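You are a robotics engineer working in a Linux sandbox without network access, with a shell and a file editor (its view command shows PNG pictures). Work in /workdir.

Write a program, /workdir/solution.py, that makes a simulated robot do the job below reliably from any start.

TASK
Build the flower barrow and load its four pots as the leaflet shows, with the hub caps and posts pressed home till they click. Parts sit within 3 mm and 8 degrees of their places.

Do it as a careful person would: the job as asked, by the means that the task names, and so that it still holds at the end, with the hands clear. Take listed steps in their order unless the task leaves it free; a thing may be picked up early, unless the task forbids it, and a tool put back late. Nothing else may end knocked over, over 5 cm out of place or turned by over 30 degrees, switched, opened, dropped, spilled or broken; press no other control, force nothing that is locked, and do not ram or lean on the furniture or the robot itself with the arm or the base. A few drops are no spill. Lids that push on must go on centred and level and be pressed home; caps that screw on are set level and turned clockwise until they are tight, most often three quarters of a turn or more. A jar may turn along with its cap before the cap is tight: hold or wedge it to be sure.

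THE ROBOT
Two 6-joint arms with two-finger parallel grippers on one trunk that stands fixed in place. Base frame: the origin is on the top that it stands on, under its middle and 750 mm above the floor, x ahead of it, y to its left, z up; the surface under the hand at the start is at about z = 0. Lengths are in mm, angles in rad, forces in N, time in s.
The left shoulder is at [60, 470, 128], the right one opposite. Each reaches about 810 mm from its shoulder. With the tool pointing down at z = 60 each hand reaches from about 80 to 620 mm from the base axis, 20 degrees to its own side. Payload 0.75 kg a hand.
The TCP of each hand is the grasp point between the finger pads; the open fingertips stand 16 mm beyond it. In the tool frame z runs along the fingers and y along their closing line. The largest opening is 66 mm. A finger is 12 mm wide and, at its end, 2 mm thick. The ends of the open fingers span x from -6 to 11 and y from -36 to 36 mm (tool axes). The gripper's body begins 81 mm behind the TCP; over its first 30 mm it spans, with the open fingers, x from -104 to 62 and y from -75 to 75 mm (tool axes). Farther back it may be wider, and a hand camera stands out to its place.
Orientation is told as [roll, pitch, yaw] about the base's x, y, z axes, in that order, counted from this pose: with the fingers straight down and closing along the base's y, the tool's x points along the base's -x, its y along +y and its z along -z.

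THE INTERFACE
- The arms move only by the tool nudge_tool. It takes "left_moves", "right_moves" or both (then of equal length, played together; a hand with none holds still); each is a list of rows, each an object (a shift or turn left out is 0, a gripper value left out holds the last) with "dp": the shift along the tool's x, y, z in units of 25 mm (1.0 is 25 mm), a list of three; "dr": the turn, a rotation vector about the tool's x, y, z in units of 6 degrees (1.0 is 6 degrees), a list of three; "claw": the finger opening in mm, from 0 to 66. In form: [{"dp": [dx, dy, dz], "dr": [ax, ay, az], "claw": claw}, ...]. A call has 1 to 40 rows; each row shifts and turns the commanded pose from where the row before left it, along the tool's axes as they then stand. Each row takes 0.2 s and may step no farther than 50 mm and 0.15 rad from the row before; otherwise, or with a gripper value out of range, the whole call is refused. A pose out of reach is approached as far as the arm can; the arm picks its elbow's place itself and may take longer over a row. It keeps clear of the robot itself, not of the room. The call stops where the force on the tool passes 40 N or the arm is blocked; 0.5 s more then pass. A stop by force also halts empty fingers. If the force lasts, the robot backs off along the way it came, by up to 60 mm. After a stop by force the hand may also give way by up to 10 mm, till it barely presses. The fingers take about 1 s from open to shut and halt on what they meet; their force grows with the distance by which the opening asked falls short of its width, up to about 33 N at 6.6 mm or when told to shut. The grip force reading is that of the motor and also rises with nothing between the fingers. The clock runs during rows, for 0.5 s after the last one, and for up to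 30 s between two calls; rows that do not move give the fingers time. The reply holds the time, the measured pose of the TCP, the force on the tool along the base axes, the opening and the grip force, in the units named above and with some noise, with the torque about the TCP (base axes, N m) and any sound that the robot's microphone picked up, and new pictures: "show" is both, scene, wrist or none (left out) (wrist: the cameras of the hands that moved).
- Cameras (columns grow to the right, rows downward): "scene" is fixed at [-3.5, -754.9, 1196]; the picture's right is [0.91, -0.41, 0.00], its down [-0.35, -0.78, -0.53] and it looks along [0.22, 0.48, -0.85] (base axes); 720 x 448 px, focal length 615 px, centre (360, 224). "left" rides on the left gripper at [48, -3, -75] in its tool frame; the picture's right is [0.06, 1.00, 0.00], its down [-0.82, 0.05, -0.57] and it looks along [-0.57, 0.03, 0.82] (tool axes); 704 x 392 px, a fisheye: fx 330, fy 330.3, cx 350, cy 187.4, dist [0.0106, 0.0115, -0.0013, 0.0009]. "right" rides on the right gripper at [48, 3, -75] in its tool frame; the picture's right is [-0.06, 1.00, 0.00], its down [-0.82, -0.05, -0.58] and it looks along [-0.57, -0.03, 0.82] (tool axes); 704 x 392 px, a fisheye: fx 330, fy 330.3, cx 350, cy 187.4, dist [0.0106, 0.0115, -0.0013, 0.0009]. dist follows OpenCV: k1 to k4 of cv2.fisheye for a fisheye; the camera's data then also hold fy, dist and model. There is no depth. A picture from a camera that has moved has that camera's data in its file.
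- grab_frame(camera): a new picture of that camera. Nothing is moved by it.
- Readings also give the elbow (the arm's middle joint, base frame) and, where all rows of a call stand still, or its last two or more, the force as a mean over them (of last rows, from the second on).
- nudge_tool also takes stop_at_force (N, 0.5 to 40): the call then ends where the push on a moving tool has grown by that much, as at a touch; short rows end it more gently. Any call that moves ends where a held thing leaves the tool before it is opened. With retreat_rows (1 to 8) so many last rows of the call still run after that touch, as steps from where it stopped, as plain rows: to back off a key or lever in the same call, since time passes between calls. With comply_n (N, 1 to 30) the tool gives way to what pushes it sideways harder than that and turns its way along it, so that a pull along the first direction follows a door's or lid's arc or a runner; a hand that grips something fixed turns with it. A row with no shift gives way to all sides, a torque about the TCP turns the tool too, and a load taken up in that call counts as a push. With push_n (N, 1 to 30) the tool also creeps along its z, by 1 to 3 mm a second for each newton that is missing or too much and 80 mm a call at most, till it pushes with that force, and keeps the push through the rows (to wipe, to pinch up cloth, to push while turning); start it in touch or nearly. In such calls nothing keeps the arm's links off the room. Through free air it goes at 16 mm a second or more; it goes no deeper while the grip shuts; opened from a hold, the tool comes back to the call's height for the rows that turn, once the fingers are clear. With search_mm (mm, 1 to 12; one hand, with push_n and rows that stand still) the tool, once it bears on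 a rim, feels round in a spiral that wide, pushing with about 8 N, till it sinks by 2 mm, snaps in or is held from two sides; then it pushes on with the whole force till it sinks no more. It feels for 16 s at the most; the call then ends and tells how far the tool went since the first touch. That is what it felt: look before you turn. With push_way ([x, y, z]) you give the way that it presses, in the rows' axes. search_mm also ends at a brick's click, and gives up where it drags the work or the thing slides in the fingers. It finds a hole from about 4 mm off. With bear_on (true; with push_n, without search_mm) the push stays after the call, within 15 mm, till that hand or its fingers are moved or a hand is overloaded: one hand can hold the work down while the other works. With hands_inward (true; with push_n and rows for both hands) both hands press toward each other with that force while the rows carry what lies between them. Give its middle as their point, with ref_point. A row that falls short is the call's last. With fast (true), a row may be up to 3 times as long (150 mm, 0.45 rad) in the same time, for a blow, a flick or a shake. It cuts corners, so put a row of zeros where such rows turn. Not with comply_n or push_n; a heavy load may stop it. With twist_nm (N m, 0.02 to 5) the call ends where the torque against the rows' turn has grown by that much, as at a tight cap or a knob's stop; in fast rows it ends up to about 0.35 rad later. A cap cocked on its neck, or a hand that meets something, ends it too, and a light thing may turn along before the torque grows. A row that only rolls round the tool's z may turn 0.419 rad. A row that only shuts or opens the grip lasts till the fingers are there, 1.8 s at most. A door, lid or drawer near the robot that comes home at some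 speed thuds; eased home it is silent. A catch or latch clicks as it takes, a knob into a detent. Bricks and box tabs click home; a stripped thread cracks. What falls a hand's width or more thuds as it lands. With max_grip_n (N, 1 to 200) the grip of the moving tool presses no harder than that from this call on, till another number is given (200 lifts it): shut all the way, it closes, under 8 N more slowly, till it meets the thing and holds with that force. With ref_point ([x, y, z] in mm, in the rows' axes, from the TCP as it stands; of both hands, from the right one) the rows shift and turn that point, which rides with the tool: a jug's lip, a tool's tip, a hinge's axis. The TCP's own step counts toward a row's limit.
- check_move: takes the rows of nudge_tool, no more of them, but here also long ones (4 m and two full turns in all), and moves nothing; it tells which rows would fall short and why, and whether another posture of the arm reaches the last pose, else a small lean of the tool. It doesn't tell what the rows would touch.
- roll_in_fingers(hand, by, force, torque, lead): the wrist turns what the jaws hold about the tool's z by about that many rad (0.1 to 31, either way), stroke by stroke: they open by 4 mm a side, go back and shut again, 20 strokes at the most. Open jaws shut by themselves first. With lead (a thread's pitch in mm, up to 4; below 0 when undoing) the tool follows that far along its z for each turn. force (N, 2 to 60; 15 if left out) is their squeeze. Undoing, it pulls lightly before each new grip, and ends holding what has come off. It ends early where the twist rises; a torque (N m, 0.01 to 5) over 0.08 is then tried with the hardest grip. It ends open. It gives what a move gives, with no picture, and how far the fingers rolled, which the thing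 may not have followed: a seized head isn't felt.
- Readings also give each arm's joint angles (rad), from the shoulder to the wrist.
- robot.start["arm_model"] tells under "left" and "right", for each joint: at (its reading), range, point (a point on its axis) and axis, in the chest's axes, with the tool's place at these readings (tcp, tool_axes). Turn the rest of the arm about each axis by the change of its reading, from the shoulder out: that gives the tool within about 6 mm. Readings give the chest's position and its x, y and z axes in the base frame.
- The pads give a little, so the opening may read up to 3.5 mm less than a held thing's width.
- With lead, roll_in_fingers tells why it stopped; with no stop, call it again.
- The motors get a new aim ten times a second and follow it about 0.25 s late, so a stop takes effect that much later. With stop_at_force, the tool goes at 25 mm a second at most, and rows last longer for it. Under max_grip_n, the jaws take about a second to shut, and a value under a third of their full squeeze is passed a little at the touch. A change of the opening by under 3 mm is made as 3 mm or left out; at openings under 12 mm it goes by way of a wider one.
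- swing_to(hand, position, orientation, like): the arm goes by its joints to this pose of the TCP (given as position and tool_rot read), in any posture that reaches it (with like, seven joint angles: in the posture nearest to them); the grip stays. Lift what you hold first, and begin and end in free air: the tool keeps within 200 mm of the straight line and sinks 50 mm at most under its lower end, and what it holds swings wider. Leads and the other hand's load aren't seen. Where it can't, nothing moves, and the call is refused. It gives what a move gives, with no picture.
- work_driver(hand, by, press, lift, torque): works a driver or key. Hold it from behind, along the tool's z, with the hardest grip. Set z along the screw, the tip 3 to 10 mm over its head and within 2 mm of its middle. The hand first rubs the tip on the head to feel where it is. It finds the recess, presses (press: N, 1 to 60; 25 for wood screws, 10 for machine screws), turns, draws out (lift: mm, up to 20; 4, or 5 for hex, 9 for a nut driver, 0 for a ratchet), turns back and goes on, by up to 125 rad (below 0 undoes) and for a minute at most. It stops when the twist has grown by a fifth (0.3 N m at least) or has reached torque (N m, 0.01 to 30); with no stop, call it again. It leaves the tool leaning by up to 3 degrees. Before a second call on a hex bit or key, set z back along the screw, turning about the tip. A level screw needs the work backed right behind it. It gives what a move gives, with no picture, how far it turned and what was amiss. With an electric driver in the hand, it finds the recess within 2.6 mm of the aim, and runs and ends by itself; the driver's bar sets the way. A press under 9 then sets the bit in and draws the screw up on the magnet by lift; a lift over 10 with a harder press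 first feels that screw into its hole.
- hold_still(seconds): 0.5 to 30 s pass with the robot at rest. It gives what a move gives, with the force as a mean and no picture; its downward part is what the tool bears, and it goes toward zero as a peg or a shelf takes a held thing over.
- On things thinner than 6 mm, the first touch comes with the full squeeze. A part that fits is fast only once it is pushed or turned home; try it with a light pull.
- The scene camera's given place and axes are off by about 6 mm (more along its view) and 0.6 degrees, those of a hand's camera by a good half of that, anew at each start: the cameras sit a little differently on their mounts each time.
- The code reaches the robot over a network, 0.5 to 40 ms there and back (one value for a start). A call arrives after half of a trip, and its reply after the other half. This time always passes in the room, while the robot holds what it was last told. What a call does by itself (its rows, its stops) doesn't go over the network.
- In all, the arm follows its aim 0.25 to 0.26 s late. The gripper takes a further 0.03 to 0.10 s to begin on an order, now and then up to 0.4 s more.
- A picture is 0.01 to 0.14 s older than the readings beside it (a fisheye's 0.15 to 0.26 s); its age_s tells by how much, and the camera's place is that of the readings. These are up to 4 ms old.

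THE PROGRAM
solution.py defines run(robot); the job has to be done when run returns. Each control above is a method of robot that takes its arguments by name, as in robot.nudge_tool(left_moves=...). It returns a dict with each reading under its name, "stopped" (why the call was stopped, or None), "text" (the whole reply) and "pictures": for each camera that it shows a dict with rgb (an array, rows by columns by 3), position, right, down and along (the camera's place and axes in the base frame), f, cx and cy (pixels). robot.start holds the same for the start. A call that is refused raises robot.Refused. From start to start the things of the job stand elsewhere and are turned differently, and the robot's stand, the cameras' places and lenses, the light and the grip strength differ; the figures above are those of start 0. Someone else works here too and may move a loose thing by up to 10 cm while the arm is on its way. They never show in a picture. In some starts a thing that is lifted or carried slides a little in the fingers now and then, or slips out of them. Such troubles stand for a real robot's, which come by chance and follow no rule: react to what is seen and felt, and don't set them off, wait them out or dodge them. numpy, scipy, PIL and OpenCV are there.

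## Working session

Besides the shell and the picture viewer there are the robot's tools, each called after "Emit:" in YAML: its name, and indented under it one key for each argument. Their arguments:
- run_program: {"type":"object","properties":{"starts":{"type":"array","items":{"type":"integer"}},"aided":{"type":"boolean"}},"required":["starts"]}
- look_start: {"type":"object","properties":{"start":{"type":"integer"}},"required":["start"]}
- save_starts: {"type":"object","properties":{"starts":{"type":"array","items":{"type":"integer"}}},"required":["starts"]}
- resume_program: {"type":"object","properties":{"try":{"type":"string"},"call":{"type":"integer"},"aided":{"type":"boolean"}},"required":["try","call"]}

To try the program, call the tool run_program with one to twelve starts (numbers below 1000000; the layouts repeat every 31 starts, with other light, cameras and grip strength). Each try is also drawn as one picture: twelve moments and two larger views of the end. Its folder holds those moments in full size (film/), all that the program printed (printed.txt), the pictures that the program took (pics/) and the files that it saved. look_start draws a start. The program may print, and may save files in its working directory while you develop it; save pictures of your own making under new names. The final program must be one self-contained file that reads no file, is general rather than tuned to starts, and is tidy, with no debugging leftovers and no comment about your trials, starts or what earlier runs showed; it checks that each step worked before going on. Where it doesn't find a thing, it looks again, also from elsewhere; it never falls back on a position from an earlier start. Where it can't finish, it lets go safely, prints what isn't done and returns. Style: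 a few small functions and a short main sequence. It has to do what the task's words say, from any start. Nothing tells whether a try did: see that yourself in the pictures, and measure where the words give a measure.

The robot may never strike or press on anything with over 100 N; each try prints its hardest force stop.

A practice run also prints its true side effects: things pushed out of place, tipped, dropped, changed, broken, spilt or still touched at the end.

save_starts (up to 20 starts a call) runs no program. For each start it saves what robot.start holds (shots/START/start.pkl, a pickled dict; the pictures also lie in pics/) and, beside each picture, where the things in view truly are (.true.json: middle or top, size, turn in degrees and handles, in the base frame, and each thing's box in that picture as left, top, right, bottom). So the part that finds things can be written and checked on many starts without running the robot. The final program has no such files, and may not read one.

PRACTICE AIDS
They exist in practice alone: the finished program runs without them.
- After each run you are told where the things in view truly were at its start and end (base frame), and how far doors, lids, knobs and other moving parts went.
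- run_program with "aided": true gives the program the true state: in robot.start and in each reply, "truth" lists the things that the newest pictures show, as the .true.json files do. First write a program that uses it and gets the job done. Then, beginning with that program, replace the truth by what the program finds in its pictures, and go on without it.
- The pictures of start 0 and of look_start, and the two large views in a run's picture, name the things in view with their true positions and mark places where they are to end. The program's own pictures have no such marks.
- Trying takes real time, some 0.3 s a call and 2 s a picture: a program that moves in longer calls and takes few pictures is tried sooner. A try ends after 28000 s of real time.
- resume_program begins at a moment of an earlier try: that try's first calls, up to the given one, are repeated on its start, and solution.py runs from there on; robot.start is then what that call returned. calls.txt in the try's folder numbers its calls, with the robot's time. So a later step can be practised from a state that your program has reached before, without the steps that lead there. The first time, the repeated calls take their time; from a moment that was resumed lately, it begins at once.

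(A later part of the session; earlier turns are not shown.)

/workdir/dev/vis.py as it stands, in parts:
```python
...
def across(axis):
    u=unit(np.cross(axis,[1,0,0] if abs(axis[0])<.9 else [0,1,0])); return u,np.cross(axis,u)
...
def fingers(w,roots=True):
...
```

View /workdir/v/a.png

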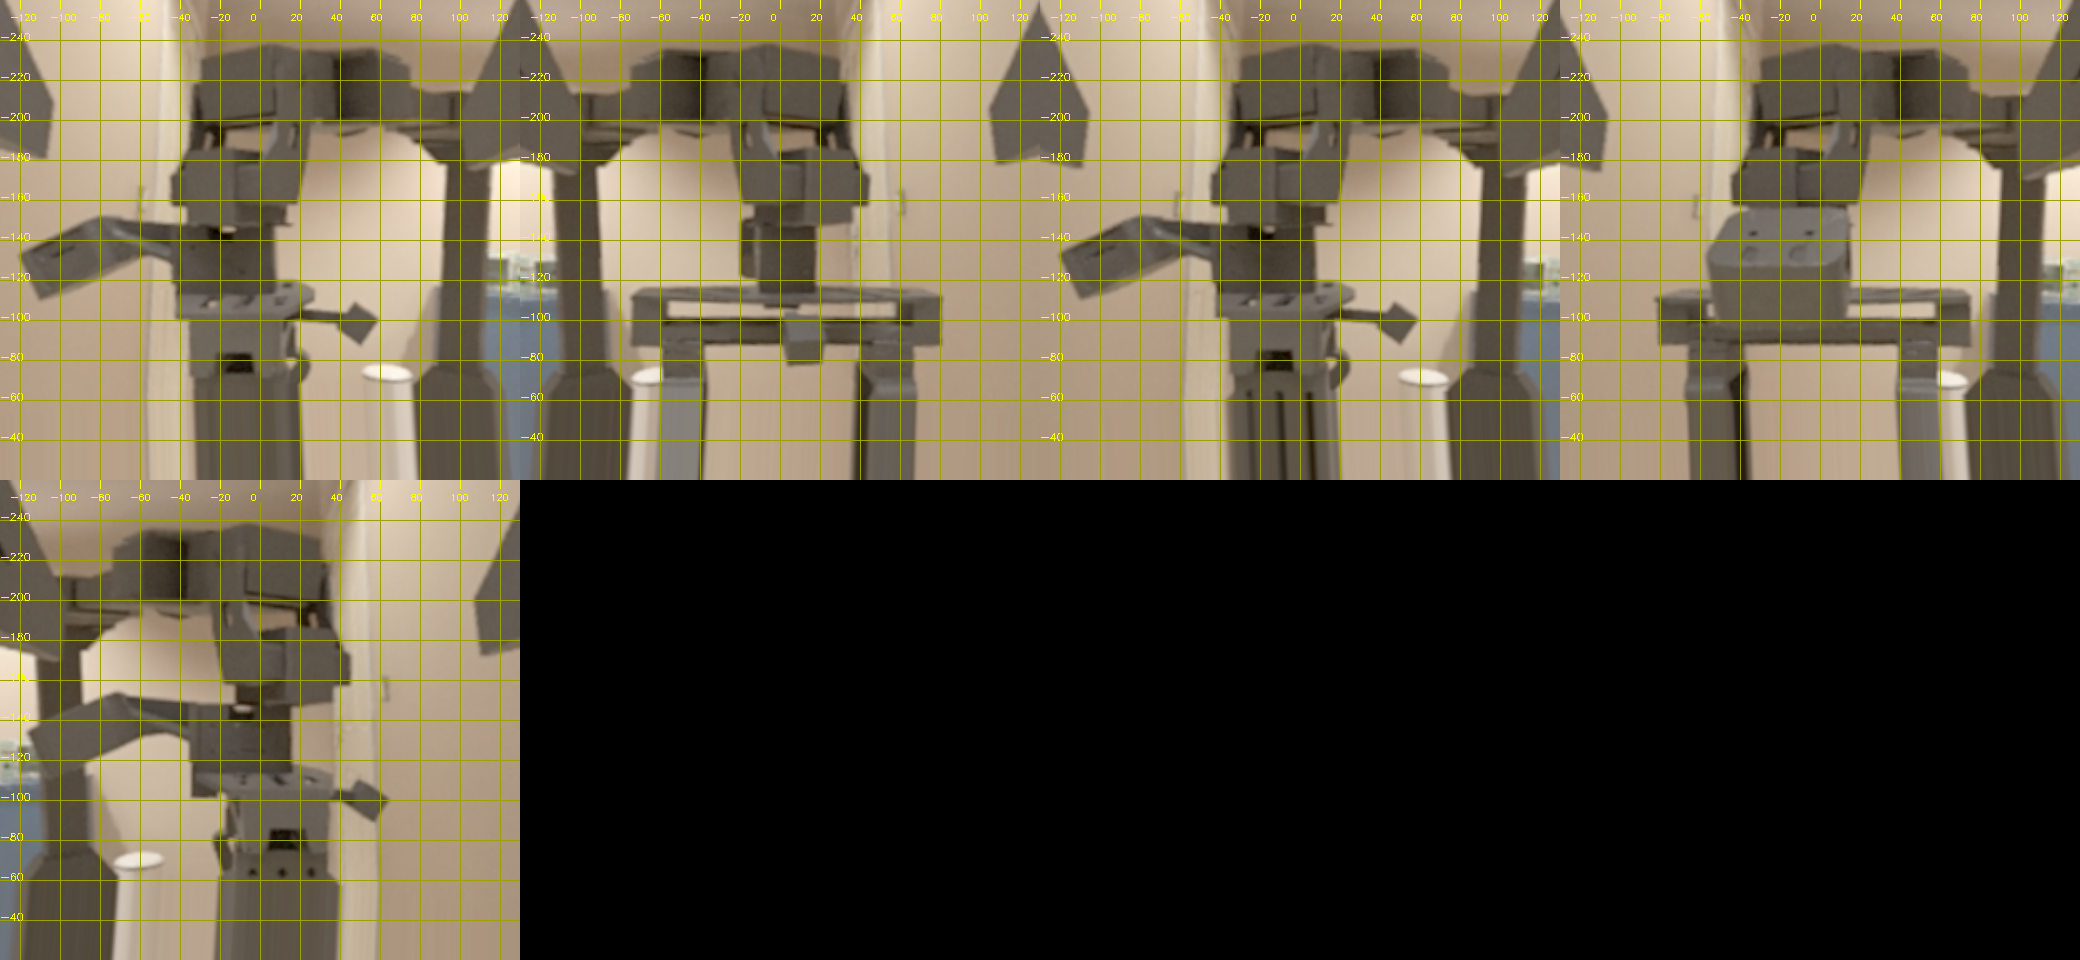

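```bash
mkdir -p /workdir/src && cd /workdir/src && cat > a_geometry.py <<'E'
"""Builds the flower barrow and loads its pots.

Every part has a model of its edges. A hand's camera fits these models to find
the parts, to see how one lies in the fingers and to check that it is seated.
Lengths are in mm; poses are 4 x 4 matrices.
"""
from itertools import product
from math import acos, atan2, cos, hypot, pi, radians, sin

import cv2
import numpy as np
from scipy.optimize import least_squares
from scipy.spatial import ConvexHull
from scipy.spatial.distance import cdist


class Trouble(Exception):
    """A step didn't work out, and may be tried again."""


# ---------------------------------------------------------------- poses

def shift(x=0.0, y=0.0, z=0.0):
    return np.array([[1, 0, 0, x], [0, 1, 0, y], [0, 0, 1, z], [0, 0, 0, 1.0]])


def turn(axis, angle):
    pose, i, j = np.eye(4), *{"x": (1, 2), "y": (2, 0), "z": (0, 1)}[axis]
    pose[i, i] = pose[j, j] = cos(angle)
    pose[j, i], pose[i, j] = sin(angle), -sin(angle)
    return pose


def spin(axis, degrees):
    return turn(axis, radians(degrees))


def twist(six):
    """The pose of a shift and a rotation vector."""
    pose = shift(*six[:3])
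    pose[:3, :3] = cv2.Rodrigues(np.array(six[3:], float))[0]
    return pose


def untwist(pose):
    rot = pose[:3, :3]
    axis = np.array([rot[2, 1] - rot[1, 2], rot[0, 2] - rot[2, 0], rot[1, 0] - rot[0, 1]]) / 2
    angle = atan2(norm(axis), (rot.trace() - 1) / 2)
    vector = axis * angle / (norm(axis) + 1e-12) if angle < 3 else cv2.Rodrigues(rot)[0].ravel()
    return np.concatenate([pose[:3, 3], vector])


def inverse(pose):
    back = np.eye(4)
    back[:3, :3], back[:3, 3] = pose[:3, :3].T, -pose[:3, 3] @ pose[:3, :3]
    return back


def apply(pose, points):
    return np.asarray(points, float) @ pose[:3, :3].T + pose[:3, 3]


def norm(vectors):
    return np.linalg.norm(vectors, axis=-1)


def unit(vectors):
    return vectors / (norm(vectors)[..., None] + 1e-12)


def apart(one, other):
    return norm(one[:3, 3] - other[:3, 3])


def heading(pose):
    return atan2(pose[1, 0], pose[0, 0])


def level(pose, height=0.0):
    """The pose as it would be, standing upright at this height."""
    return shift(pose[0, 3], pose[1, 3], height) @ turn("z", heading(pose))


def circle(centre, axis, radius, count):
    u = unit(np.cross(axis, [1, 0, 0] if abs(axis[0]) < 0.9 else [0, 1, 0]))
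    angles = np.arange(count)[:, None] * 2 * pi / count
    return centre + radius * (u * np.cos(angles) + np.cross(axis, u) * np.sin(angles))


E
cat > b_shapes.py <<'E'
# ---------------------------------------------------------------- shapes

PLAIN, GREEN, PINK, BLUE, DARK = range(1, 6)
X, Y, Z = np.eye(3)
SIDES = (1, -1)


class Shape:
    """Convex solids and the edges to be seen on them."""

    def __init__(self, step=3.0):
        self.step, self.tubes, self.colours = step, [], np.zeros(0, int)
        self.points, self.tangents = np.zeros((0, 3)), np.zeros((0, 3))
        self.planes, self.balls = np.zeros((0, 26, 4)), np.zeros((0, 4))

    def edge(self, points, tangents):
        self.points = np.vstack([self.points, points])
        self.tangents = np.vstack([self.tangents, np.broadcast_to(tangents, points.shape)])

    def dots(self, a, b, step=None):
        a, b = np.array(a, float), np.array(b, float)
        count = max(1, int(norm(b - a) / (step or self.step) + 0.37))
        return a + np.outer((np.arange(count) + 0.5) / count, b - a), np.tile(unit(b - a), (count, 1))

    def line(self, a, b, step=None):
        self.edge(*self.dots(a, b, step))

    def ring(self, centre, axis, radius):
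        points = circle(centre, axis, radius, max(14, int(2 * pi * radius / self.step)))
        self.edge(points, unit(np.cross(axis, points - centre)))

    def solid(self, corners, colour=PLAIN):
        planes = np.unique(ConvexHull(corners).equations.round(3), axis=0)
        centre = np.mean(corners, axis=0)
        self.planes = np.concatenate([self.planes, np.resize(planes, (1, 26, 4))])
        self.balls = np.vstack([self.balls, [*centre, norm(corners - centre).max()]])
        self.colours = np.append(self.colours, colour)

    def prism(self, face, depth, colour=PLAIN, edges=True):
        face = np.array(face, float)
        self.solid(np.vstack([face, face + depth]), colour)
        for i in range(len(face) * edges):
            self.line(face[i - 1], face[i])
            self.line(face[i - 1] + depth, face[i] + depth)
            self.line(face[i], face[i] + depth)

    def box(self, xs, ys, zs, colour=PLAIN, edges=True):
        face = [(xs[i], ys[j], zs[0]) for i, j in ((0, 0), (1, 0), (1, 1), (0, 1))]
        self.prism(face, (zs[1] - zs[0]) * Z, colour, edges)

    def tube(self, a, b, radii, colour=PLAIN, rims=(1, 1), sides=True):
        a, b, radii = np.array(a, float), np.array(b, float), np.resize(radii, 2)
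        self.solid(np.vstack([circle(end, unit(b - a), r, 24) for end, r in zip((a, b), radii)]), colour)
        for end, radius, rim in zip((a, b), radii, rims):
            if rim:
                self.ring(end, unit(b - a), radius)
        self.tubes += [(a, b, *radii)] * sides

    def include(self, other, pose):
        """Adds the solids of another shape, without its edges."""
        self.planes = np.concatenate([self.planes, other.planes @ inverse(pose)])
        self.balls = np.vstack([self.balls, np.c_[apply(pose, other.balls[:, :3]), other.balls[:, 3]]])
        self.colours = np.append(self.colours, other.colours)

    def outline(self, eye):
        """All edge points with their tangents, with the flanks of the tubes as seen from the eye."""
        edges = [(self.points, self.tangents)]
        for a, b, ra, rb in self.tubes:
            axis = unit(b - a)
            out = eye - a - (eye - a) @ axis * axis
            c = np.clip((ra + (rb - ra) * (eye - a) @ axis / norm(b - a)) / (norm(out) + 1e-9), -1, 1)
            for side in SIDES:
                flank = c * unit(out) + side * np.sqrt(1 - c * c) * np.cross(axis, unit(out))
                edges.append(self.dots(a + ra * flank, b + rb * flank))
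        return np.vstack([e[0] for e in edges]), np.vstack([e[1] for e in edges])

    def cast(self, eye, rays, grow=0.0):
        """How far each ray goes till it meets a solid, and that solid's colour."""
        centres = self.balls[:, :3] - eye
        near = (centres ** 2).sum(1) - (rays @ centres.T) ** 2 < (self.balls[:, 3] + 2 * abs(grow)) ** 2
        ray, solid = np.nonzero(near)
        slope = np.einsum("npk,nk->np", self.planes[solid, :, :3], rays[ray]) + 1e-12
        cuts = (grow - self.planes @ np.append(eye, 1))[solid] / slope
        enter, leave = np.where(slope < 0, cuts, 0).max(1), np.where(slope > 0, cuts, np.inf).min(1)
        hits = np.flatnonzero(enter < leave)
        hits = hits[np.argsort(-enter[hits])]
        depth, colour = np.full(len(rays), np.inf), np.zeros(len(rays), int)
        depth[ray[hits]], colour[ray[hits]] = enter[hits], self.colours[solid[hits]]
        return depth, colour


def body_shape(s):
    s.box((-120, 120), (-40, 40), (43, 54), GREEN)
    s.box((-64, -46), (-40, 40), (0, 43), GREEN)
    for k in SIDES:
        for x, y, radius in ((108, 0, 3.7), (65, 32, 2.8), (65, -32, 2.8), (25, 0, 15), (75, 0, 15)):
            s.ring((k * x, y, 53.8), Z, radius)
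        s.tube((-55, 40 * k, 30), (-55, 52 * k, 30), 8, rims=(0, 1))
        s.tube((-55, 52 * k, 30), (-55, 68 * k, 30), 3, rims=(0, 1))
        s.tube((95, 30 * k, 0), (95, 30 * k, 43), 6, GREEN, rims=(1, 0))
        s.tube((120, 28 * k, 48.5), (162, 28 * k, 48.5), 3.7, rims=(0, 1))


def block_shape(s):
    s.box((-85, 85), (-100, 100), (0, 20))


def wheel_shape(s):
    s.tube(-4 * Z, 4 * Z, 29, PINK)
    for k, radius in product(SIDES, (25.9, 23.6, 3.7)):
        s.ring(4 * k * Z, Z, radius)


def cap_shape(s):
    s.tube(0 * Z, 11.8 * Z, 9, BLUE)
    s.tube(11.8 * Z, 16 * Z, (9, 5), BLUE, rims=(0, 1))


def pot_shape(s):
    s.tube(0 * Z, 26 * Z, (12.2, 18.6), rims=(1, 0))
    s.tube(26 * Z, 35.2 * Z, (21, 21.5))
    s.ring(35.2 * Z, Z, 19.6)
    s.tube(35.2 * Z, 50 * Z, (15, 12), rims=(0, 0), sides=False)


def rail_shape(s):
    s.box((-85, 85), (-3, 3), (0, 5))
    s.box((-85, 85), (-3, 3), (15.3, 18.4))
    for x in (np.arange(14) - 6.5) * 12.46:
        corners = ((-4.1, 5), (4.1, 5), (4.1, 20.3), (0, 24.5), (-4.1, 20.3))
        s.prism([(x + dx, -2.5, z) for dx, z in corners], 5 * Y)
    for k in SIDES:
        s.tube((65 * k, 0, -8), (65 * k, 0, 0), 2.2, rims=(1, 0))


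def post_shape(s):
    s.tube(0 * Z, 105 * Z, 6)
    s.tube(105 * Z, 116 * Z, 2.4, rims=(0, 0))
    s.tube(-8 * Z, 0 * Z, 3, rims=(0, 0))


def awning_shape(s):
    s.box((-122, 122), (-12, 12), (12, 23))
    for k in SIDES:
        s.prism([(-122, y * k, z) for y, z in ((12, 21.9), (29.5, 12.2), (29.5, 9.2), (12, 18.9))], 244 * X)
        s.box((-122, 122), sorted((27.5 * k, 29.5 * k)), (0, 11.2), edges=False)
        s.line((-122, 29.5 * k, 0), (122, 29.5 * k, 0))
        s.ring((108 * k, 0, 23), Z, 2.6)
        s.line((-10.3, 2.3 * k, 23), (10.3, 2.3 * k, 23), 1.5)
        s.line((10.3 * k, -2.3, 23), (10.3 * k, 2.3, 23), 1.5)
        for i, j in product(range(-3, 4), SIDES):
            x = 32.55 * i + 8.15 * j
            s.line((x, 12 * k, 21.9), (x, 29.5 * k, 12.2))


def sign_shape(s):
    s.box((-35, 35), (-2, 2), (0, 24), GREEN)
    s.box((-10, 10), (-2, 2), (-9, 0), GREEN)


def leaflet_shape(s):
    s.prism([(0, -210, 0), (135, -210, 265), (193, -210, 0)], 420 * Y, edges=False)
    corners = [(0, -210, 0), (135, -210, 265), (135, 210, 265), (0, 210, 0)]
    for i in range(4):
        s.line(corners[i - 1], corners[i])


def finger_section(depth, opening, side):
    """The corners of a finger's cross-section at this tool z."""
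    back = (15.5 - depth) / 50.5
    xs = max(-1.4 - 18.4 * back, -24), min(8.4 + 10 * back, 24)
    ys = -0.1 + 5.1 * back, min(2 + 22 * back, 33)
    return [(x, side * (opening / 2 + y), depth) for x in xs for y in ys]


def fingers_shape(opening):
    s = Shape(2)
    for side in SIDES:
        tip, middle = finger_section(15.5, opening, side), finger_section(-35, opening, side)
        root = [(x, side * (opening / 2 + y), -70) for x in (-32, 34) for y in (7, 45)]
        s.solid(np.array(tip + middle), DARK)
        s.solid(np.array(middle + root), DARK)
        s.line(tip[0], tip[2], 0.7)
        s.line(tip[0], middle[0])
        s.line(tip[3], middle[3])
    return s


E
cat > c_vision.py <<'E'
# ---------------------------------------------------------------- pictures

def sigmoid(x):
    return 1 / (1 + np.exp(-np.clip(x, -30, 30)))


def sample(image, pixels):
    pixels = pixels.astype(np.float32)
    return cv2.remap(image, pixels[..., 0], pixels[..., 1], cv2.INTER_LINEAR, borderMode=cv2.BORDER_REPLICATE)


class View:
    """A hand camera's picture, taken from a pose."""

    def __init__(self, picture, pose):
        self.rgb, self.pose = picture["rgb"].astype(np.float32), pose
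        self.focal = np.array([picture["f"], picture["fy"]])
        self.centre, self.lens = np.array([picture["cx"], picture["cy"]]), picture["dist"]
        logs = np.log(cv2.GaussianBlur(self.rgb, (0, 0), 0.7) + 6)
        red, blue = logs[..., 0] - logs[..., 1], logs[..., 2] - logs[..., 1]
        self.tints = {
            GREEN: sigmoid((-red - 0.12) / 0.05) * sigmoid((0.05 - blue) / 0.05),
            PINK: sigmoid((red - 0.45) / 0.07) * sigmoid((blue + 0.12) / 0.06),
            BLUE: sigmoid((blue - red - 0.12) / 0.06) * sigmoid((blue - 0.05) / 0.04),
            DARK: sigmoid((4.3 - logs.max(2)) / 0.1),
        }

    def bend(self, angle):
        return angle * (1 + sum(k * angle ** (2 * i + 2) for i, k in enumerate(self.lens)))

    def project(self, points):
        seen = apply(inverse(self.pose), points)
        radius = norm(seen[..., :2])[..., None] + 1e-9
        return seen[..., :2] / radius * self.bend(np.arctan2(radius, seen[..., 2:])) * self.focal + self.centre

    def rays(self, pixels):
        flat = (pixels - self.centre) / self.focal
        angle = radius = norm(flat)[..., None] + 1e-9
        for _ in range(4):
            angle = angle * radius / self.bend(angle)
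        return np.concatenate([flat / radius * np.sin(angle), np.cos(angle)], -1) @ self.pose[:3, :3].T

    def shows(self, pixels):
        return ((pixels > 3) & (pixels < np.array(self.rgb.shape[1::-1]) - 4)).all(-1) & (norm(pixels - self.centre) < 335)


class Edges:
    """The edge points of a shape that a view should show, and the colours on either side of them."""

    def __init__(self, view, shape, pose, cover):
        self.view, eye = view, apply(inverse(pose), view.pose[:3, 3])
        points, tangents = shape.outline(eye)
        pixels, depth = view.project(apply(pose, points)), norm(points - eye)
        along = view.project(apply(pose, points + tangents / 2)) - pixels
        keep = np.flatnonzero(view.shows(pixels) & (norm(along) * depth / view.focal[0] > 0.12))
        rays = unit(points[keep] - eye)
        keep = keep[(shape.cast(eye, rays, -0.25)[0] > depth[keep] - 0.5)
                    & (cover.cast(view.pose[:3, 3], rays @ pose[:3, :3].T, 0.8)[0] > depth[keep] - 1.5)]
        self.points, self.along = points[keep], unit(along[keep])
        self.across = self.along[:, ::-1] * [1, -1]
        self.sides = [shape.cast(eye, view.rays(pixels[keep] + k * self.across) @ pose[:3, :3])[1] for k in (-2, 2)]

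    def pixels(self, pose):
        return self.view.project(apply(pose, self.points))

    def match(self, pose, reach):
        """Where the picture has an edge within reach of each point, and how well that suits."""
        steps, pixels = np.arange(-reach - 3, reach + 4.0), self.pixels(pose)
        lines = pixels[:, None] + steps[:, None] * self.across[:, None]
        profile = sum(sample(self.view.rgb, lines + k * self.along[:, None]) for k in (-1.2, 0, 1.2)) / 3
        rise = norm(profile[:, 2:] - profile[:, :-2])
        inner, light = rise[:, 2:-2], (profile[:, 2:-4] + profile[:, 4:-2]).mean(2) / 2
        score = np.tanh(inner / (light + 25) / 0.3) * ((inner >= rise[:, 1:-3]) & (inner > rise[:, 3:-1]) & (inner > 5))
        for colour in set(np.concatenate(self.sides)) & set(self.view.tints):
            tint = sample(self.view.tints[colour], lines)
            tints = tint[:, :-6], tint[:, 6:]
            for i in (0, 1):
                mine = self.sides[i] == colour
                score[mine] *= tints[i][mine] * (1 - 0.85 * tints[1 - i][mine] * (self.sides[1 - i][mine, None] == 0))
        best, rows = (score * np.exp(-0.5 * (steps[3:-3] / (0.6 * reach + 0.5)) ** 2)).argmax(1), np.arange(len(score))
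        a, b, c = (rise[rows, best + k] for k in (1, 2, 3))
        offset = steps[best + 3] + np.clip((a - c) / 2 / np.minimum(a - 2 * b + c, -1e-3), -0.6, 0.6)
        return pixels + offset[:, None] * self.across, score[rows, best] * (score[rows, best] > 0.08)


class Fit:
    """A shape's pose, fitted to a view's edges from a guess with a given spread (mm and degrees, in its axes)."""

    def __init__(self, view, shape, guess, spread, cover, reaches=(8, 5, 3, 2), start=None):
        self.pose, self.quality, self.count = guess if start is None else start, 0.0, 0
        prior = np.diag(1 / (np.array(spread) * ([1] * 3 + [pi / 180] * 3)) ** 2)
        for stage, reach in enumerate(reaches):
            if stage % 2 == 0:
                edges = Edges(view, shape, self.pose, cover)
            if len(edges.points) < 8:
                return
            found, weights = edges.match(self.pose, reach)

            def misfit(pose):
                return ((edges.pixels(pose) - found) * edges.across).sum(1)

            errors, sizes = misfit(self.pose), [0.05] * 3 + [5e-4] * 3
            slopes = np.column_stack([(misfit(self.pose @ twist(d)) - errors) / d.sum() for d in np.diag(sizes)])
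            for narrowing in (2, 3.5, 5, 6.5):
                scale = max(0.5, reach / narrowing)
                trust = weights / (1 + (errors / scale) ** 2) ** 1.5
                trust /= max(0.6, scale) ** 2 * max(1, trust.sum() / 60)
                self.knowledge = slopes.T @ (slopes * trust[:, None])
                pull = slopes.T @ (trust * errors) + prior @ untwist(inverse(guess) @ self.pose)
                self.pose = self.pose @ twist(-np.linalg.solve(self.knowledge + prior, pull))
                errors = misfit(self.pose)
        good = (abs(errors) < 1) & (weights > 0)
        self.quality, self.count = good.mean(), good.sum()


E
cat > d_arm.py <<'E'
# ---------------------------------------------------------------- the arms

DOWN = np.diag([-1.0, 1, -1, 1])
PINCH = np.array([3.5, 0, 11])
UPPER_ARM, CRANK, FOREARM, HAND, OPEN = 305.94, 0.1974, 300.0, 200.0, 66
LOWEST = np.array([-2.9, -1.7, 0.45, -2.9, 0.28, -2.95])
HIGHEST = np.array([2.9, 1.15, 3.0, 2.9, 2.12, 2.95])
STIFFNESS = np.array([300.0, 300, 300, 140, 140, 100])
HAND_BALLS = np.array(
    [(x, y, -93, 20) for x in (-12, 12) for y in np.linspace(-66, 66, 7)]
    + [(x, y, z, 20) for x, z in ((-96, -114), (-74, -126), (-46, -128)) for y in (-12, 12)]
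    + [(51, 0, -86, 19), (32, 0, -92, 12), (-8, 0, -124, 36), (0, 0, -160, 42), (0, 0, -200, 48)], float)


def grip(pinch, tilt=0.0):
    """The tool's pose that pinches at this point along y; with a tilt it comes from -x, camera low."""
    return shift(*pinch) @ spin("y", -tilt) @ DOWN @ shift(*-PINCH)


def hand_balls(opening):
    """Balls (x, y, z, radius) that cover the hand with a little to spare."""
    balls = [HAND_BALLS]
    for side, depth in product(SIDES, (15.5, 10, 3, -6, -17, -30, -45, -62)):
        a, b, c, d = np.array(finger_section(depth, opening, side))
        corners = [a, b, c, d] + [(a + b) / 2, (c + d) / 2, (b + d) / 2] * (depth < 0)
        balls.append(np.c_[corners, np.full(len(corners), 1.5 + (15.5 - depth) / 20)])
    return np.vstack(balls)


def move_balls(pose, balls):
    moved = balls.copy()
    moved[:, :3] = apply(pose, balls[:, :3])
    return moved


def comfort(joints):
    """How far the joints are from the ends of their useful ranges."""
    return -1.0 if joints is None else min((joints - LOWEST).min(), (HIGHEST - joints).min())


class Arm:
    """One arm. Its joints and pose are the true ones: the readings plus the calibrated offsets."""

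    parent = None

    def __init__(self, robot, name):
        self.robot, self.name, self.side = robot, name, 1 if name == "right" else -1
        self.shoulder = np.array([60, -470 * self.side, 128.0])
        self.offsets, self.learnt = np.zeros(6), np.zeros((2, 6))
        self.mount = shift(48, 3 * self.side, -75) @ spin("z", 3.35 * self.side) @ spin("y", -35.06) @ spin("z", 90)
        self.aim, self.claw, self.sounds = None, OPEN, ""
        self.read(robot.start)

    def links(self, joints):
        """The elbow's place and the tool's pose."""
        q = joints * [self.side, 1, 1, self.side, 1, self.side]
        elbow = shift(*self.shoulder) @ turn("z", q[0]) @ turn("y", q[1]) @ shift(60, 0, 300)
        wrist = elbow @ turn("y", q[2]) @ shift(z=FOREARM) @ turn("z", q[3]) @ turn("y", q[4])
        return elbow[:3, 3], wrist @ turn("z", q[5]) @ shift(z=HAND)

    def forward(self, joints):
        return self.links(joints)[1]

    def backward(self, pose):
        """The joint angles for a tool pose, or None if it is too far."""
        x, y, z = pose[:3, 3] - HAND * pose[:3, 2] - self.shoulder
        far = hypot(x, y, z)
        if not 60 < far < UPPER_ARM + FOREARM - 0.5:
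            return None
        waist = atan2(y, x)
        shoulder = atan2(hypot(x, y), z) - acos((UPPER_ARM ** 2 + far ** 2 - FOREARM ** 2) / (2 * UPPER_ARM * far)) - CRANK
        elbow = pi - acos((UPPER_ARM ** 2 + FOREARM ** 2 - far ** 2) / (2 * UPPER_ARM * FOREARM)) + CRANK
        rest = turn("y", -shoulder - elbow) @ turn("z", -waist) @ pose
        return np.array([self.side * waist, shoulder, elbow, self.side * atan2(rest[1, 2], rest[0, 2]),
                         acos(max(-1, min(1, rest[2, 2]))), self.side * atan2(rest[2, 1], -rest[2, 0])])

    def jacobian(self, joints):
        """The tool's shift and turn, in its own axes, for each joint's turn."""
        back = inverse(self.forward(joints))
        return np.column_stack([untwist(back @ self.forward(joints + d)) * 1e4 for d in np.eye(6) * 1e-4])

    def balls(self, joints, hand):
        """Balls that cover the forearm and, given in the tool's axes, the hand and its load."""
        elbow, tool = self.links(joints)
        wrist = tool[:3, 3] - HAND * tool[:3, 2]
        forearm = wrist + np.outer(np.linspace(0.15, 1, 6), elbow - wrist)
        return np.vstack([move_balls(tool, hand), np.c_[forearm, [48, 42, 38, 38, 42, 55]]])

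    def read(self, reply):
        roll, pitch, yaw = reply[self.name + "_tool_rot"]
        self.told = shift(*reply[self.name + "_position"]) @ turn("z", yaw) @ turn("y", pitch) @ turn("x", roll) @ DOWN
        self.raw = np.delete(reply[self.name + "_joint angles"], 2)
        finer = self.backward(self.told)
        if finer is not None and abs(finer - self.raw).max() < 0.02:
            self.raw = finer
        self.width = reply[self.name + "_grip_width"]
        self.force = np.array(reply.get(self.name + "_mean force", reply[self.name + "_force"]))
        self.sounds += reply["text"].lower()

    @property
    def joints(self):
        return self.raw + self.offsets

    @property
    def pose(self):
        return self.forward(self.joints)

    def slack(self, joints):
        """How far the aim has to lead each joint against its friction, when it turns down and when up."""
        elbow, tool = self.links(joints)
        load = 0.0083 * norm((elbow - self.shoulder)[:2]) + 0.0132 * norm((tool[:3, 3] - HAND * tool[:3, 2] - self.shoulder)[:2])
        return self.learnt + np.array([[-3, -12 - 4.2 * load, -14, -3, -4, -3], [3, -2, 2, 3, 3, 3]]) / 1000

    def anchor(self):
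        """Gives the arm an aim that is known: the pose that it has."""
        rot = self.told @ DOWN
        angles = [atan2(rot[2, 1], rot[2, 2]), atan2(-rot[2, 0], hypot(rot[0, 0], rot[1, 0])), heading(rot)]
        self.aim = self.told
        self.read(self.robot.swing_to(hand=self.name, position=self.aim[:3, 3].tolist(), orientation=angles))

    def send(self, aims, rest=2, **options):
        """Plays rows through these aims for the motors, then rests."""
        rows = []
        for aim in aims:
            step = untwist(inverse(self.aim) @ aim)
            count = int(max(norm(step[:3]) / 48, norm(step[3:]) / 0.145)) + 1
            for _ in range(count):
                rows.append({"dp": (step[:3] / count / 25).tolist(), "dr": (np.degrees(step[3:]) / count / 6).tolist()})
                self.aim = self.aim @ twist(step / count)
                step[:3] = step[:3] @ twist(step / count)[:3, :3]
        rows += [{} for _ in range(rest)]
        for first in range(0, len(rows), 40):
            reply = self.robot.nudge_tool(**{self.name + "_moves": rows[first:first + 40]}, **options)
            self.read(reply)
            if reply["stopped"]:
                self.aim = self.told
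                raise Trouble(f"the {self.name} arm was {reply['stopped']}")
        return reply

    def follow(self, path, free=True, force=None, **options):
        """Leads the joints through a path, making up for their friction; in free air it learns that friction."""
        aims, before = [], self.joints
        for joints in path:
            down, up = self.slack(joints)
            way = np.clip((joints - before) / 0.0006, -1, 1)
            lead = (up + down) / 2 + way * (up - down) / 2 - self.offsets
            if not aims:
                aims.append(self.forward(before + (lead if force is None else lead + self.strain(joints, force))))
            aims.append(self.forward(joints + (lead if force is None else lead + self.strain(joints, force))))
            before = joints
        reply = self.send(aims, **options)
        if free:
            miss = np.clip(before - self.joints, -0.012, 0.012)
            self.learnt += miss * np.array([0.45 - 0.2 * way, 0.45 + 0.2 * way])
        return reply

    def strain(self, joints, force):
        """How far the aim has to lead the joints to press with this force at the pinch."""
        push = force @ self.forward(joints)[:3, :3]
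        return self.jacobian(joints).T @ np.concatenate([push, np.cross(PINCH, push)]) / 1000 / STIFFNESS

    def line(self, goal, step=12.0):
        """The joints along the straight way to a pose."""
        start = self.pose
        change = untwist(inverse(start) @ goal)
        count = int(max(norm(change[:3]) / step, norm(change[3:]) / 0.08)) + 1
        path = [self.backward(start @ twist(change * (i + 1) / count)) for i in range(count)]
        if min(map(comfort, path)) < -0.07 or abs(np.diff([self.joints] + path, axis=0)).max() > 0.5:
            raise Trouble(f"the {self.name} arm can't go straight to its goal")
        return path

    def slide(self, goal, step=12.0, **options):
        return self.follow(self.line(goal, step), **options)

    def settle(self, goal, tolerance=1.0, points=(PINCH,), tries=6):
        """Goes to a pose in free air and corrects till these points of the tool are near enough to their places."""
        for _ in range(tries):
            if norm(apply(self.pose, points) - apply(goal, points)).max() < tolerance:
                return
            self.slide(goal)

    def set_claw(self, opening, **options):
        self.claw = opening
        rows = [{"claw": float(opening)}, {}, {}]
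        self.read(self.robot.nudge_tool(**{self.name + "_moves": rows}, **options))

    def look(self):
        picture = self.send([], show="wrist")["pictures"][self.name]
        return View(picture, self.pose @ self.mount)


E
```

```text
(no output)
```

```bash
cd /workdir/src && cat > e_things.py <<'E'
# ---------------------------------------------------------------- the things

ROUND = [spin("z", a) for a in range(0, 360, 15)]
EITHER_WAY = [np.eye(4), spin("z", 180)]


class Kind:
    """What parts of one sort have in common.

    bulk: rough boxes (x, y and z ranges) or upright cylinders (radius, z range) to keep clear of
    holds: the ways to hold it, as (tool pose in its axes, width there, drawback)
    spins: the turns that leave it looking the same
    pegs: the points that must meet their holes, and depth: how far these go in
    """

    def __init__(self, draw, step, bulk, holds=(), spins=EITHER_WAY, pegs=(), depth=0, spare=14):
        self.shape, self.holds, self.spins = Shape(step), holds, spins
        self.pegs, self.depth, self.spare = np.array(pegs, float), depth, spare
        draw(self.shape)
        self.bulk, skin = [], Shape(11)
        for *across, zs in bulk:
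            ranges = np.array([*across, zs] if len(across) == 2 else [(-across[0], across[0])] * 2 + [zs], float)
            self.bulk.append((shift(*ranges.mean(1)), np.diff(ranges).ravel() / 2, len(across) == 1))
            if len(across) == 2:
                skin.box(*ranges)
            else:
                for z in np.linspace(*zs, 2 + (zs[1] - zs[0]) // 15):
                    skin.ring(z * Z, Z, across[0])
        self.balls = np.c_[skin.points, np.zeros(len(skin.points))]


def holds(pinch, width, tilts, best=0, base=np.eye(4)):
    return [(base @ grip(pinch, tilt), width, abs(tilt - best) / 5) for tilt in tilts]


LEANS = (0, 12, -12, 24, -24, 35)
BODY = Kind(body_shape, 3, [((-120, 120), (-40, 40), (0, 54)), ((-63, -47), (-69, 69), (22, 38)), ((120, 162), (-32, 32), (44, 53))],
            holds((0, 0, 53), 20, LEANS[:3]), spare=20)
BLOCK = Kind(block_shape, 4, [((-85, 85), (-100, 100), (0, 20))])
LEAFLET = Kind(leaflet_shape, 8, [((27 * i, 193), (-210, 210), (0, 53 * i + 53)) for i in range(5)])
STAND = Kind(lambda s: None, 9, [(48, (0, 110)), ((-250, 15), (-28, 28), (0, 600))]
             + [((-170, 175), (470 * k - 115, 470 * k + 115), (0, 40)) for k in SIDES]
             + [((0, 120), (470 * k - 60, 470 * k + 60), (0, 170)) for k in SIDES])
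WHEEL = Kind(wheel_shape, 2.5, [(29, (-4, 4))], holds((0, 0, 20), 8, [0], base=spin("x", 90)),
             ROUND + [spin("x", 180) @ s for s in ROUND], [(0, 0, 0)], 17)
CAP = Kind(cap_shape, 1.5, [(9, (0, 16))], holds((0, 0, 9.5), 18, (54, 50, 46, -42, -38), 54), ROUND, [(0, 0, 0)], 9, 18)
POT = Kind(pot_shape, 2.5, [(21.5, (0, 50))], holds((0, 0, 30), 42.5, LEANS), ROUND, [(0, 0, 0)], 6)
RAIL = Kind(rail_shape, 3, [((-85, 85), (-3, 3), (-8, 25))], holds((0, 0, 17), 6, LEANS[:5]), pegs=[(65, 0, -8), (-65, 0, -8)], depth=8)
POST = Kind(post_shape, 2.5, [(6, (-8, 116))], holds((0, 0, 66), 12, LEANS), ROUND, [(0, 0, -8)], 8, 18)
AWNING = Kind(awning_shape, 3, [((-122, 122), (-30, 30), (0, 23))], holds((0, 0, 9), 59, LEANS[:5]), pegs=[(108, 0, 12), (-108, 0, 12)], depth=11)
SIGN = Kind(sign_shape, 2, [((-35, 35), (-2, 2), (-9, 24))], holds((0, 0, 15), 4, LEANS), pegs=[(10, 0, -9), (-10, 0, -9)], depth=9)


class Thing:
    """A thing with its pose relative to what carries it: another thing, a hand or (None) the table."""

    def __init__(self, name, kind, local, parent=None):
        self.name, self.kind, self.local, self.parent = name, kind, local, parent

    @property
    def pose(self):
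        return self.local if self.parent is None else self.parent.pose @ self.local

    def put(self, pose, parent):
        self.local, self.parent = pose if parent is None else inverse(parent.pose) @ pose, parent

    def rides_on(self, carrier):
        return self is carrier or self.parent is carrier or isinstance(self.parent, Thing) and self.parent.rides_on(carrier)


class Room:
    """What an arm has to keep clear of: the table, these things, and the balls that cover the other arm."""

    def __init__(self, things, others=np.zeros((0, 4))):
        bulk = [(thing.pose @ box, half, round_) for thing in things for box, half, round_ in thing.kind.bulk]
        self.frames = np.array([inverse(box)[:3] for box, _, _ in bulk]).reshape(-1, 3, 4)
        self.halves = np.array([half for _, half, _ in bulk]).reshape(-1, 3)
        self.rounds, self.others = np.array([round_ for _, _, round_ in bulk], bool), others

    def gap(self, balls, fine=False, table=True):
        """The least clearance; if fine, that of small balls counts for more, as fingertips may go near."""
        middle = balls[:, :3].mean(0)
        reach = norm(balls[:, :3] - middle).max() + 70
        near = norm(np.maximum(abs(self.frames @ np.append(middle, 1)) - self.halves, 0)) < reach
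        gaps = balls[:, 2] if table else np.full(len(balls), 99.0)
        if near.any():
            local = abs(self.frames[near, :, :3] @ balls[:, :3].T + self.frames[near, :, 3:])
            rounds = self.rounds[near]
            local[rounds, 0], local[rounds, 1] = np.hypot(local[rounds, 0], local[rounds, 1]), 0
            out = local - self.halves[near, :, None]
            gaps = np.minimum(gaps, (np.sqrt((np.maximum(out, 0) ** 2).sum(1)) + np.minimum(out.max(1), 0)).min(0))
        others = self.others[norm(self.others[:, :3] - middle) < reach + 55]
        if len(others):
            gaps = np.minimum(gaps, (cdist(balls[:, :3], others[:, :3]) - others[:, 3] - 6).min(1))
        gaps = gaps - balls[:, 3]
        return (gaps / np.clip(balls[:, 3] / 6, 0.25, 1)).min() if fine else gaps.min()


class Cell:
    """The two arms and all that is known of the table."""

    def __init__(self, robot):
        self.left, self.right = self.arms = Arm(robot, "left"), Arm(robot, "right")
        self.things = [Thing("stand", STAND, np.eye(4))]
        self.dice = np.random.default_rng(0)

    def __getitem__(self, name):
        return next((thing for thing in self.things if thing.name == name), None)

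    def other(self, arm):
        return self.left if arm is self.right else self.right

    def riders(self, carrier):
        return [thing for thing in self.things if thing.rides_on(carrier)]

    def laden_hand(self, arm):
        back = inverse(arm.pose)
        return np.vstack([hand_balls(arm.width)] + [move_balls(back @ t.pose, t.kind.balls) for t in self.riders(arm)])

    def room(self, arm, without=(), alone=False):
        other = self.other(arm)
        things = [t for t in self.things if t not in without and not t.rides_on(arm)]
        return Room(things) if alone else Room(things, other.balls(other.joints, hand_balls(other.width)))

    def cover(self, thing, viewer):
        """Everything that may hide a thing from a hand's camera."""
        cover = Shape()
        for other in self.things:
            if other is not thing and apart(other.pose, thing.pose) < 400:
                cover.include(other.kind.shape, other.pose)
        for arm in self.arms:
            cover.include(fingers_shape(arm.width), arm.pose)
            if arm is not viewer:
                for *centre, radius in HAND_BALLS:
                    cover.solid(centre @ arm.pose[:3, :3].T + arm.pose[:3, 3] + radius * np.vstack([np.eye(3), -np.eye(3)]) * 1.3)
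        return cover

    def fit(self, arm, view, thing, spread, reaches=(8, 5, 3, 2), guess=None):
        return Fit(view, thing.kind.shape, thing.pose if guess is None else guess, spread, self.cover(thing, arm), reaches)

    def route(self, arm, goal):
        """Joint angles that lead to the goal, clear of everything."""
        room, hand, start = self.room(arm), self.laden_hand(arm), arm.joints
        ends = [(arm.forward(q), room.gap(arm.balls(q, hand))) for q in (start, goal)]

        def clear(joints):
            pose = arm.forward(joints)
            needed = min([14] + [gap - 1.5 + 0.15 * apart(pose, end) for end, gap in ends])
            return room.gap(arm.balls(joints, hand)) > needed

        def detours():
            yield []
            for height in (110, 160, 210, 260, 320):
                yield [raised(arm, start, height), raised(arm, goal, height)]
            for _ in range(60):
                height = self.dice.uniform(200, 340)
                middle = (start + goal) / 2 + self.dice.normal(0, 0.35, 6) - [0, 0.4, 0, 0, 0, 0]
                yield [raised(arm, start, height), np.clip(middle, LOWEST, HIGHEST), raised(arm, goal, height)][self.dice.integers(2):]

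        for detour in detours():
            path = between(arm, [start, *detour, goal])
            if all(clear(path[i]) for i in self.dice.permutation(len(path))):
                return path
        raise Trouble(f"the {arm.name} arm finds no clear way")

    def travel(self, arm, goal):
        joints = arm.backward(goal)
        if comfort(joints) < -0.05:
            raise Trouble(f"the {arm.name} arm can't reach its goal")
        arm.follow(self.route(arm, joints))

    def park(self, arm):
        rest = shift(250, -420 * arm.side, 290) @ DOWN
        if apart(arm.pose, rest) > 40:
            self.travel(arm, rest)


def raised(arm, joints, height):
    """The joints with the tool lifted to this height, drawn in as far as the reach demands."""
    pose = arm.forward(joints)
    inward = unit((arm.shoulder - pose[:3, 3]) * [1, 1, 0])
    for draw in range(0, 160, 10):
        lifted = arm.backward(shift(*draw * inward + max(0, height - pose[2, 3]) * Z) @ pose)
        if comfort(lifted) >= min(0, comfort(joints)) and abs(lifted - joints).max() < 1.6:
            return lifted
    return joints


def between(arm, corners):
    """Short steps from corner to corner, with a pause at each."""
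    path = []
    for a, b in zip(corners, corners[1:]):
        count = int(max(apart(arm.forward(a), arm.forward(b)) / 24, abs(b - a).max() / 0.1)) + 1
        path += [a + (b - a) * (i + 1) / count for i in range(count)] + [b]
    return path[:-1]


E
```

```text
(no output)
```

```bash
cd /workdir/src && cat > f_seeing.py <<'E'
# ---------------------------------------------------------------- looking

LOOSE = (6, 6, 1.5, 0.6, 0.6, 4)
NUDGED = (2, 2, 0.7, 0.3, 0.3, 1)
STEADY = (0.6, 0.6, 0.6, 0.25, 0.25, 0.25)


def calibrate_mount(arm):
    """Finds where the camera truly sits, from the open fingers in its picture."""
    view = arm.look()
    fit = Fit(view, fingers_shape(arm.width), arm.pose, (6, 6, 6, 0.2, 0.2, 0.2), Shape(), (30, 22, 16, 12, 8, 5, 3, 2, 2))
    arm.mount = inverse(fit.pose) @ view.pose


def vantage(target, distance, course, tilt, side=0.0):
    """The tool's pose from which the camera has a target in the free part of its picture."""
    return shift(*target) @ spin("z", course) @ spin("y", -tilt) @ spin("x", side) @ DOWN @ shift(0.34 * distance - 48, 0, 75 - 0.94 * distance)


def search(cell, arm, view, thing, spread, doubt):
    """The best fit of a thing that may be this far from where it is expected."""
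    cover, guess = cell.cover(thing, arm), thing.pose
    pace = 0.05 * apart(view.pose, guess)
    steps = np.arange(-(doubt // pace), doubt // pace + 1) * pace
    fits = [Fit(view, thing.kind.shape, guess, spread, cover, (12, 8, 5, 3), shift(x, y) @ guess) for x, y in product(steps, steps)]
    return Fit(view, thing.kind.shape, guess, spread, cover, (3, 2), max(fits, key=lambda fit: fit.quality * fit.count).pose)


def solve_offsets(cell, sightings):
    """The joint offsets, and the body's place, that best explain how the body was seen."""
    body = cell["body"]

    def misfit(x):
        back = inverse(shift(x[12], x[13]) @ body.pose @ turn("z", x[14] / 100))
        errors = [untwist(back @ arm.forward(raw + x[:12].reshape(2, 6)[cell.arms.index(arm)] / 100) @ arm.mount @ seen)
                  * [1.4, 1.4, 1.4, 130, 200, 250] for arm, raw, seen in sightings]
        return np.concatenate(errors + [x[:12] / np.tile([2.5, 1.2, 1.2, 4, 3, 4], 2)])

    x = least_squares(misfit, np.concatenate([arm.offsets * 100 for arm in cell.arms] + [np.zeros(3)]), loss="soft_l1").x
    cell.left.offsets, cell.right.offsets = x[:12].reshape(2, 6) / 100
    body.local = shift(x[12], x[13]) @ body.pose @ turn("z", x[14] / 100)


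def calibrate_joints(cell):
    """Each hand looks at the body from several sides; the readings are corrected till the views agree."""
    body, sightings = cell["body"], []
    for arm in cell.arms:
        room, hand = cell.room(arm), hand_balls(OPEN)
        poses = [vantage(apply(body.pose, (0, 0, 50)), *cell.dice.uniform((230, -180, -35, -18), (300, 180, 35, 18))) for _ in range(300)]
        choice = [q for q in map(arm.backward, poses) if comfort(q) > 0.15 and room.gap(arm.balls(q, hand)) > 45]
        visited = [arm.joints]
        for _ in range(12):
            seen = sum(s[0] is arm for s in sightings)
            if seen == 6:
                break
            visited.append(max(choice, key=lambda q: norm((q - visited) * [1, 1, 1, 1.5, 1, 0.5]).min()))
            cell.travel(arm, arm.forward(visited[-1]))
            view = arm.look()
            fit = search(cell, arm, view, body, (30, 30, 12, 3, 3, 5), 30 if seen < 2 else 15)
            if fit.quality > 0.6 and fit.count > 120:
                sightings.append((arm, arm.raw, inverse(view.pose) @ fit.pose))
                solve_offsets(cell, sightings)
        cell.park(arm)


E
cat > g_skills.py <<'E'
# ---------------------------------------------------------------- handling

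def backed_off(tool, share=1.0):
    return shift(z=22 * share) @ tool @ shift(z=-28 * share)


def ease(cell, arm, room, poses, opening):
    """How well the hand can take these poses, by clearance and by joint range; below 0 it can't."""
    joints = [arm.backward(pose) for pose in poses]
    room_to_move = min(map(comfort, joints))
    if room_to_move < 0 or abs(np.diff(joints, axis=0)).max(initial=0) > 0.7:
        return -1.0
    hand, gap = hand_balls(opening), 14.0
    for q in joints:
        balls = arm.balls(q, hand)
        gap = min(gap, room.gap(balls, fine=True, table=False))
        if gap < 0 or (balls[:, 2] < balls[:, 3] - 1).any():
            return -1.0
    return gap + 30 * min(room_to_move, 0.45) + 4 * -poses[0][2, 2]


def opening_for(kind, width):
    return min(OPEN, width + kind.spare)


def best_take(cell, arm, part, hold, width, room=None):
    """(ease, spin) of the best way to pick a part up with this hold."""
    room = room or cell.room(arm, cell.riders(part), alone=True)
    tools = [(part.pose @ s @ hold, s) for s in part.kind.spins]
    return max([(ease(cell, arm, room, [tool, backed_off(tool)], opening_for(part.kind, width)), s)
                for tool, s in tools if tool[2, 2] < -0.4] + [(-1.0, None)], key=lambda way: way[0])


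def best_put(cell, arm, kind, place, hold, width, room):
    """(ease, pose of the part) of the best way to put a part in its place with this hold."""
    ways = [(-1.0, None)]
    for s in kind.spins:
        tool = place @ s @ hold
        if tool[2, 2] < -0.4 and s[2, 2] > 0 or kind is WHEEL and tool[2, 2] < -0.4:
            out = shift(*place[:3, 2] * (kind.depth + 8) + 20 * Z) @ tool
            ways.append((ease(cell, arm, room, [tool, backed_off(tool), out], min(OPEN, width + 7)), s))
    return max(ways, key=lambda way: way[0])


def pick_up(cell, arm, part, hold, width):
    """Takes a part with the tool at this pose in the part's axes, and lifts it."""
    if arm.claw != OPEN:
        arm.set_claw(OPEN)
    cell.travel(arm, backed_off(part.pose @ hold, 1.3))
    sight_part(cell, arm, part)
    if opening_for(part.kind, width) < OPEN:
        arm.set_claw(opening_for(part.kind, width))
    arm.settle(backed_off(part.pose @ hold, 0.45), 1.5, tries=3)
    arm.settle(part.pose @ hold, 1.2, tries=4)
    arm.set_claw(0)
    if not width - 5 < arm.width < width + 3 or arm.width < 0.5:
        raise Trouble(f"the fingers didn't close on the {part.name}")
    part.put(part.pose, arm)
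    part.local = shift(y=-apply(part.local, apply(hold, PINCH))[1]) @ part.local
    arm.slide(shift(z=12) @ arm.pose, 4, free=False, rest=0)
    arm.slide(shift(z=25) @ arm.pose)


def sight_part(cell, arm, part):
    view = arm.look()
    if part.parent:
        fit = search(cell, arm, view, part.parent, NUDGED, 0)
        part.parent.put(fit.pose, None)
    fit = search(cell, arm, view, part, (3, 3, 0.7, 1, 1, 1), 0)
    part.put(fit.pose, part.parent)


def sight_load(cell, arm, view, part):
    """Corrects how a part lies in the fingers."""
    pivot = shift(*PINCH)
    shape = Shape()
    spread = (1.5, 0.4, 1.5, 1.5, 4, 1)
    fit = Fit(view, part.kind.shape, part.pose, spread, cell.cover(part, arm), (8, 5, 3, 2), axes=inverse(part.local) @ pivot)
    part.put(fit.pose, arm)
    return fit


def sight_base(cell, arm, view, base, spread):
    fit = cell.fit(arm, view, base, spread)
    if fit.quality > 0.4:
        root = base
        while root.parent:
            root = root.parent
        root.local = fit.pose @ inverse(base.pose) @ root.pose
    return fit


def insert(cell, arm, part, base, seat):
    """Brings a held part's pegs or holes into their mates, feeling around where they don't go in at once."""
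    kind = part.kind

    def tool(out, aside=(0, 0), up=0.0):
        return shift(z=up) @ base.pose @ seat @ shift(*aside, out) @ inverse(part.local)

    def offset():
        return apply(inverse(base.pose @ seat) @ part.pose, kind.pegs) - kind.pegs

    cell.travel(arm, tool(kind.depth + 8, up=50))
    view = arm.look()
    sight_base(cell, arm, view, base, LOOSE)
    sight_load(cell, arm, view, part)
    for attempt in range(8):
        arm.settle(tool(kind.depth + 4), 1.5, apply(part.local, kind.pegs), 3)
        view = arm.look()
        sight_base(cell, arm, view, base, NUDGED if attempt else STEADY)
        sight_load(cell, arm, view, part)
        arm.settle(tool(kind.depth + 2), 0.8, apply(part.local, kind.pegs))
        arm.slide(tool(kind.depth - 5), 3, free=False)
        view = arm.look()
        sight_base(cell, arm, view, base, NUDGED)
        sight_load(cell, arm, view, part)
        if offset()[:, 2].max() < kind.depth - 3:
            arm.slide(tool(-1), 3, free=False)
            return
    raise Trouble(f"the {part.name} didn't go in")


def let_go(cell, arm, part, parent):
    part.put(part.pose, parent)
    arm.set_claw(min(OPEN, arm.width + 9))
    arm.slide(backed_off(arm.pose, 0.5), 6, free=False, rest=0)
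    arm.slide(backed_off(arm.pose, 0.8))


E
python - <<'E'
import re
p='/workdir/src/c_vision.py'; s=open(p).read()
s=s.replace('reaches=(8, 5, 3, 2), start=None):','reaches=(8, 5, 3, 2), start=None, axes=np.eye(4)):')
s=s.replace('''        prior = np.diag(1 / (np.array(spread) * ([1] * 3 + [pi / 180] * 3)) ** 2)
''','''        prior = np.diag(1 / (np.array(spread) * ([1] * 3 + [pi / 180] * 3)) ** 2)

        def moved(six):
            return self.pose @ axes @ twist(six) @ inverse(axes)

''')
s=s.replace('misfit(self.pose @ twist(d))','misfit(moved(d))').replace('prior @ untwist(inverse(guess) @ self.pose)','prior @ untwist(inverse(guess @ axes) @ self.pose @ axes)').replace('self.pose = self.pose @ twist(-np.linalg.solve(self.knowledge + prior, pull))','self.pose = moved(-np.linalg.solve(self.knowledge + prior, pull))')
open(p,'w').write(s)
E
cat > /workdir/build.sh <<'E'
cd /workdir; cat src/[a-z]_*.py > dev/barrow.py
E
sh /workdir/build.sh; cd /workdir/dev; python -c "
import time;t=time.time()
import barrow as B;print(time.time()-t)
"
```

```text
0.8209402561187744
```

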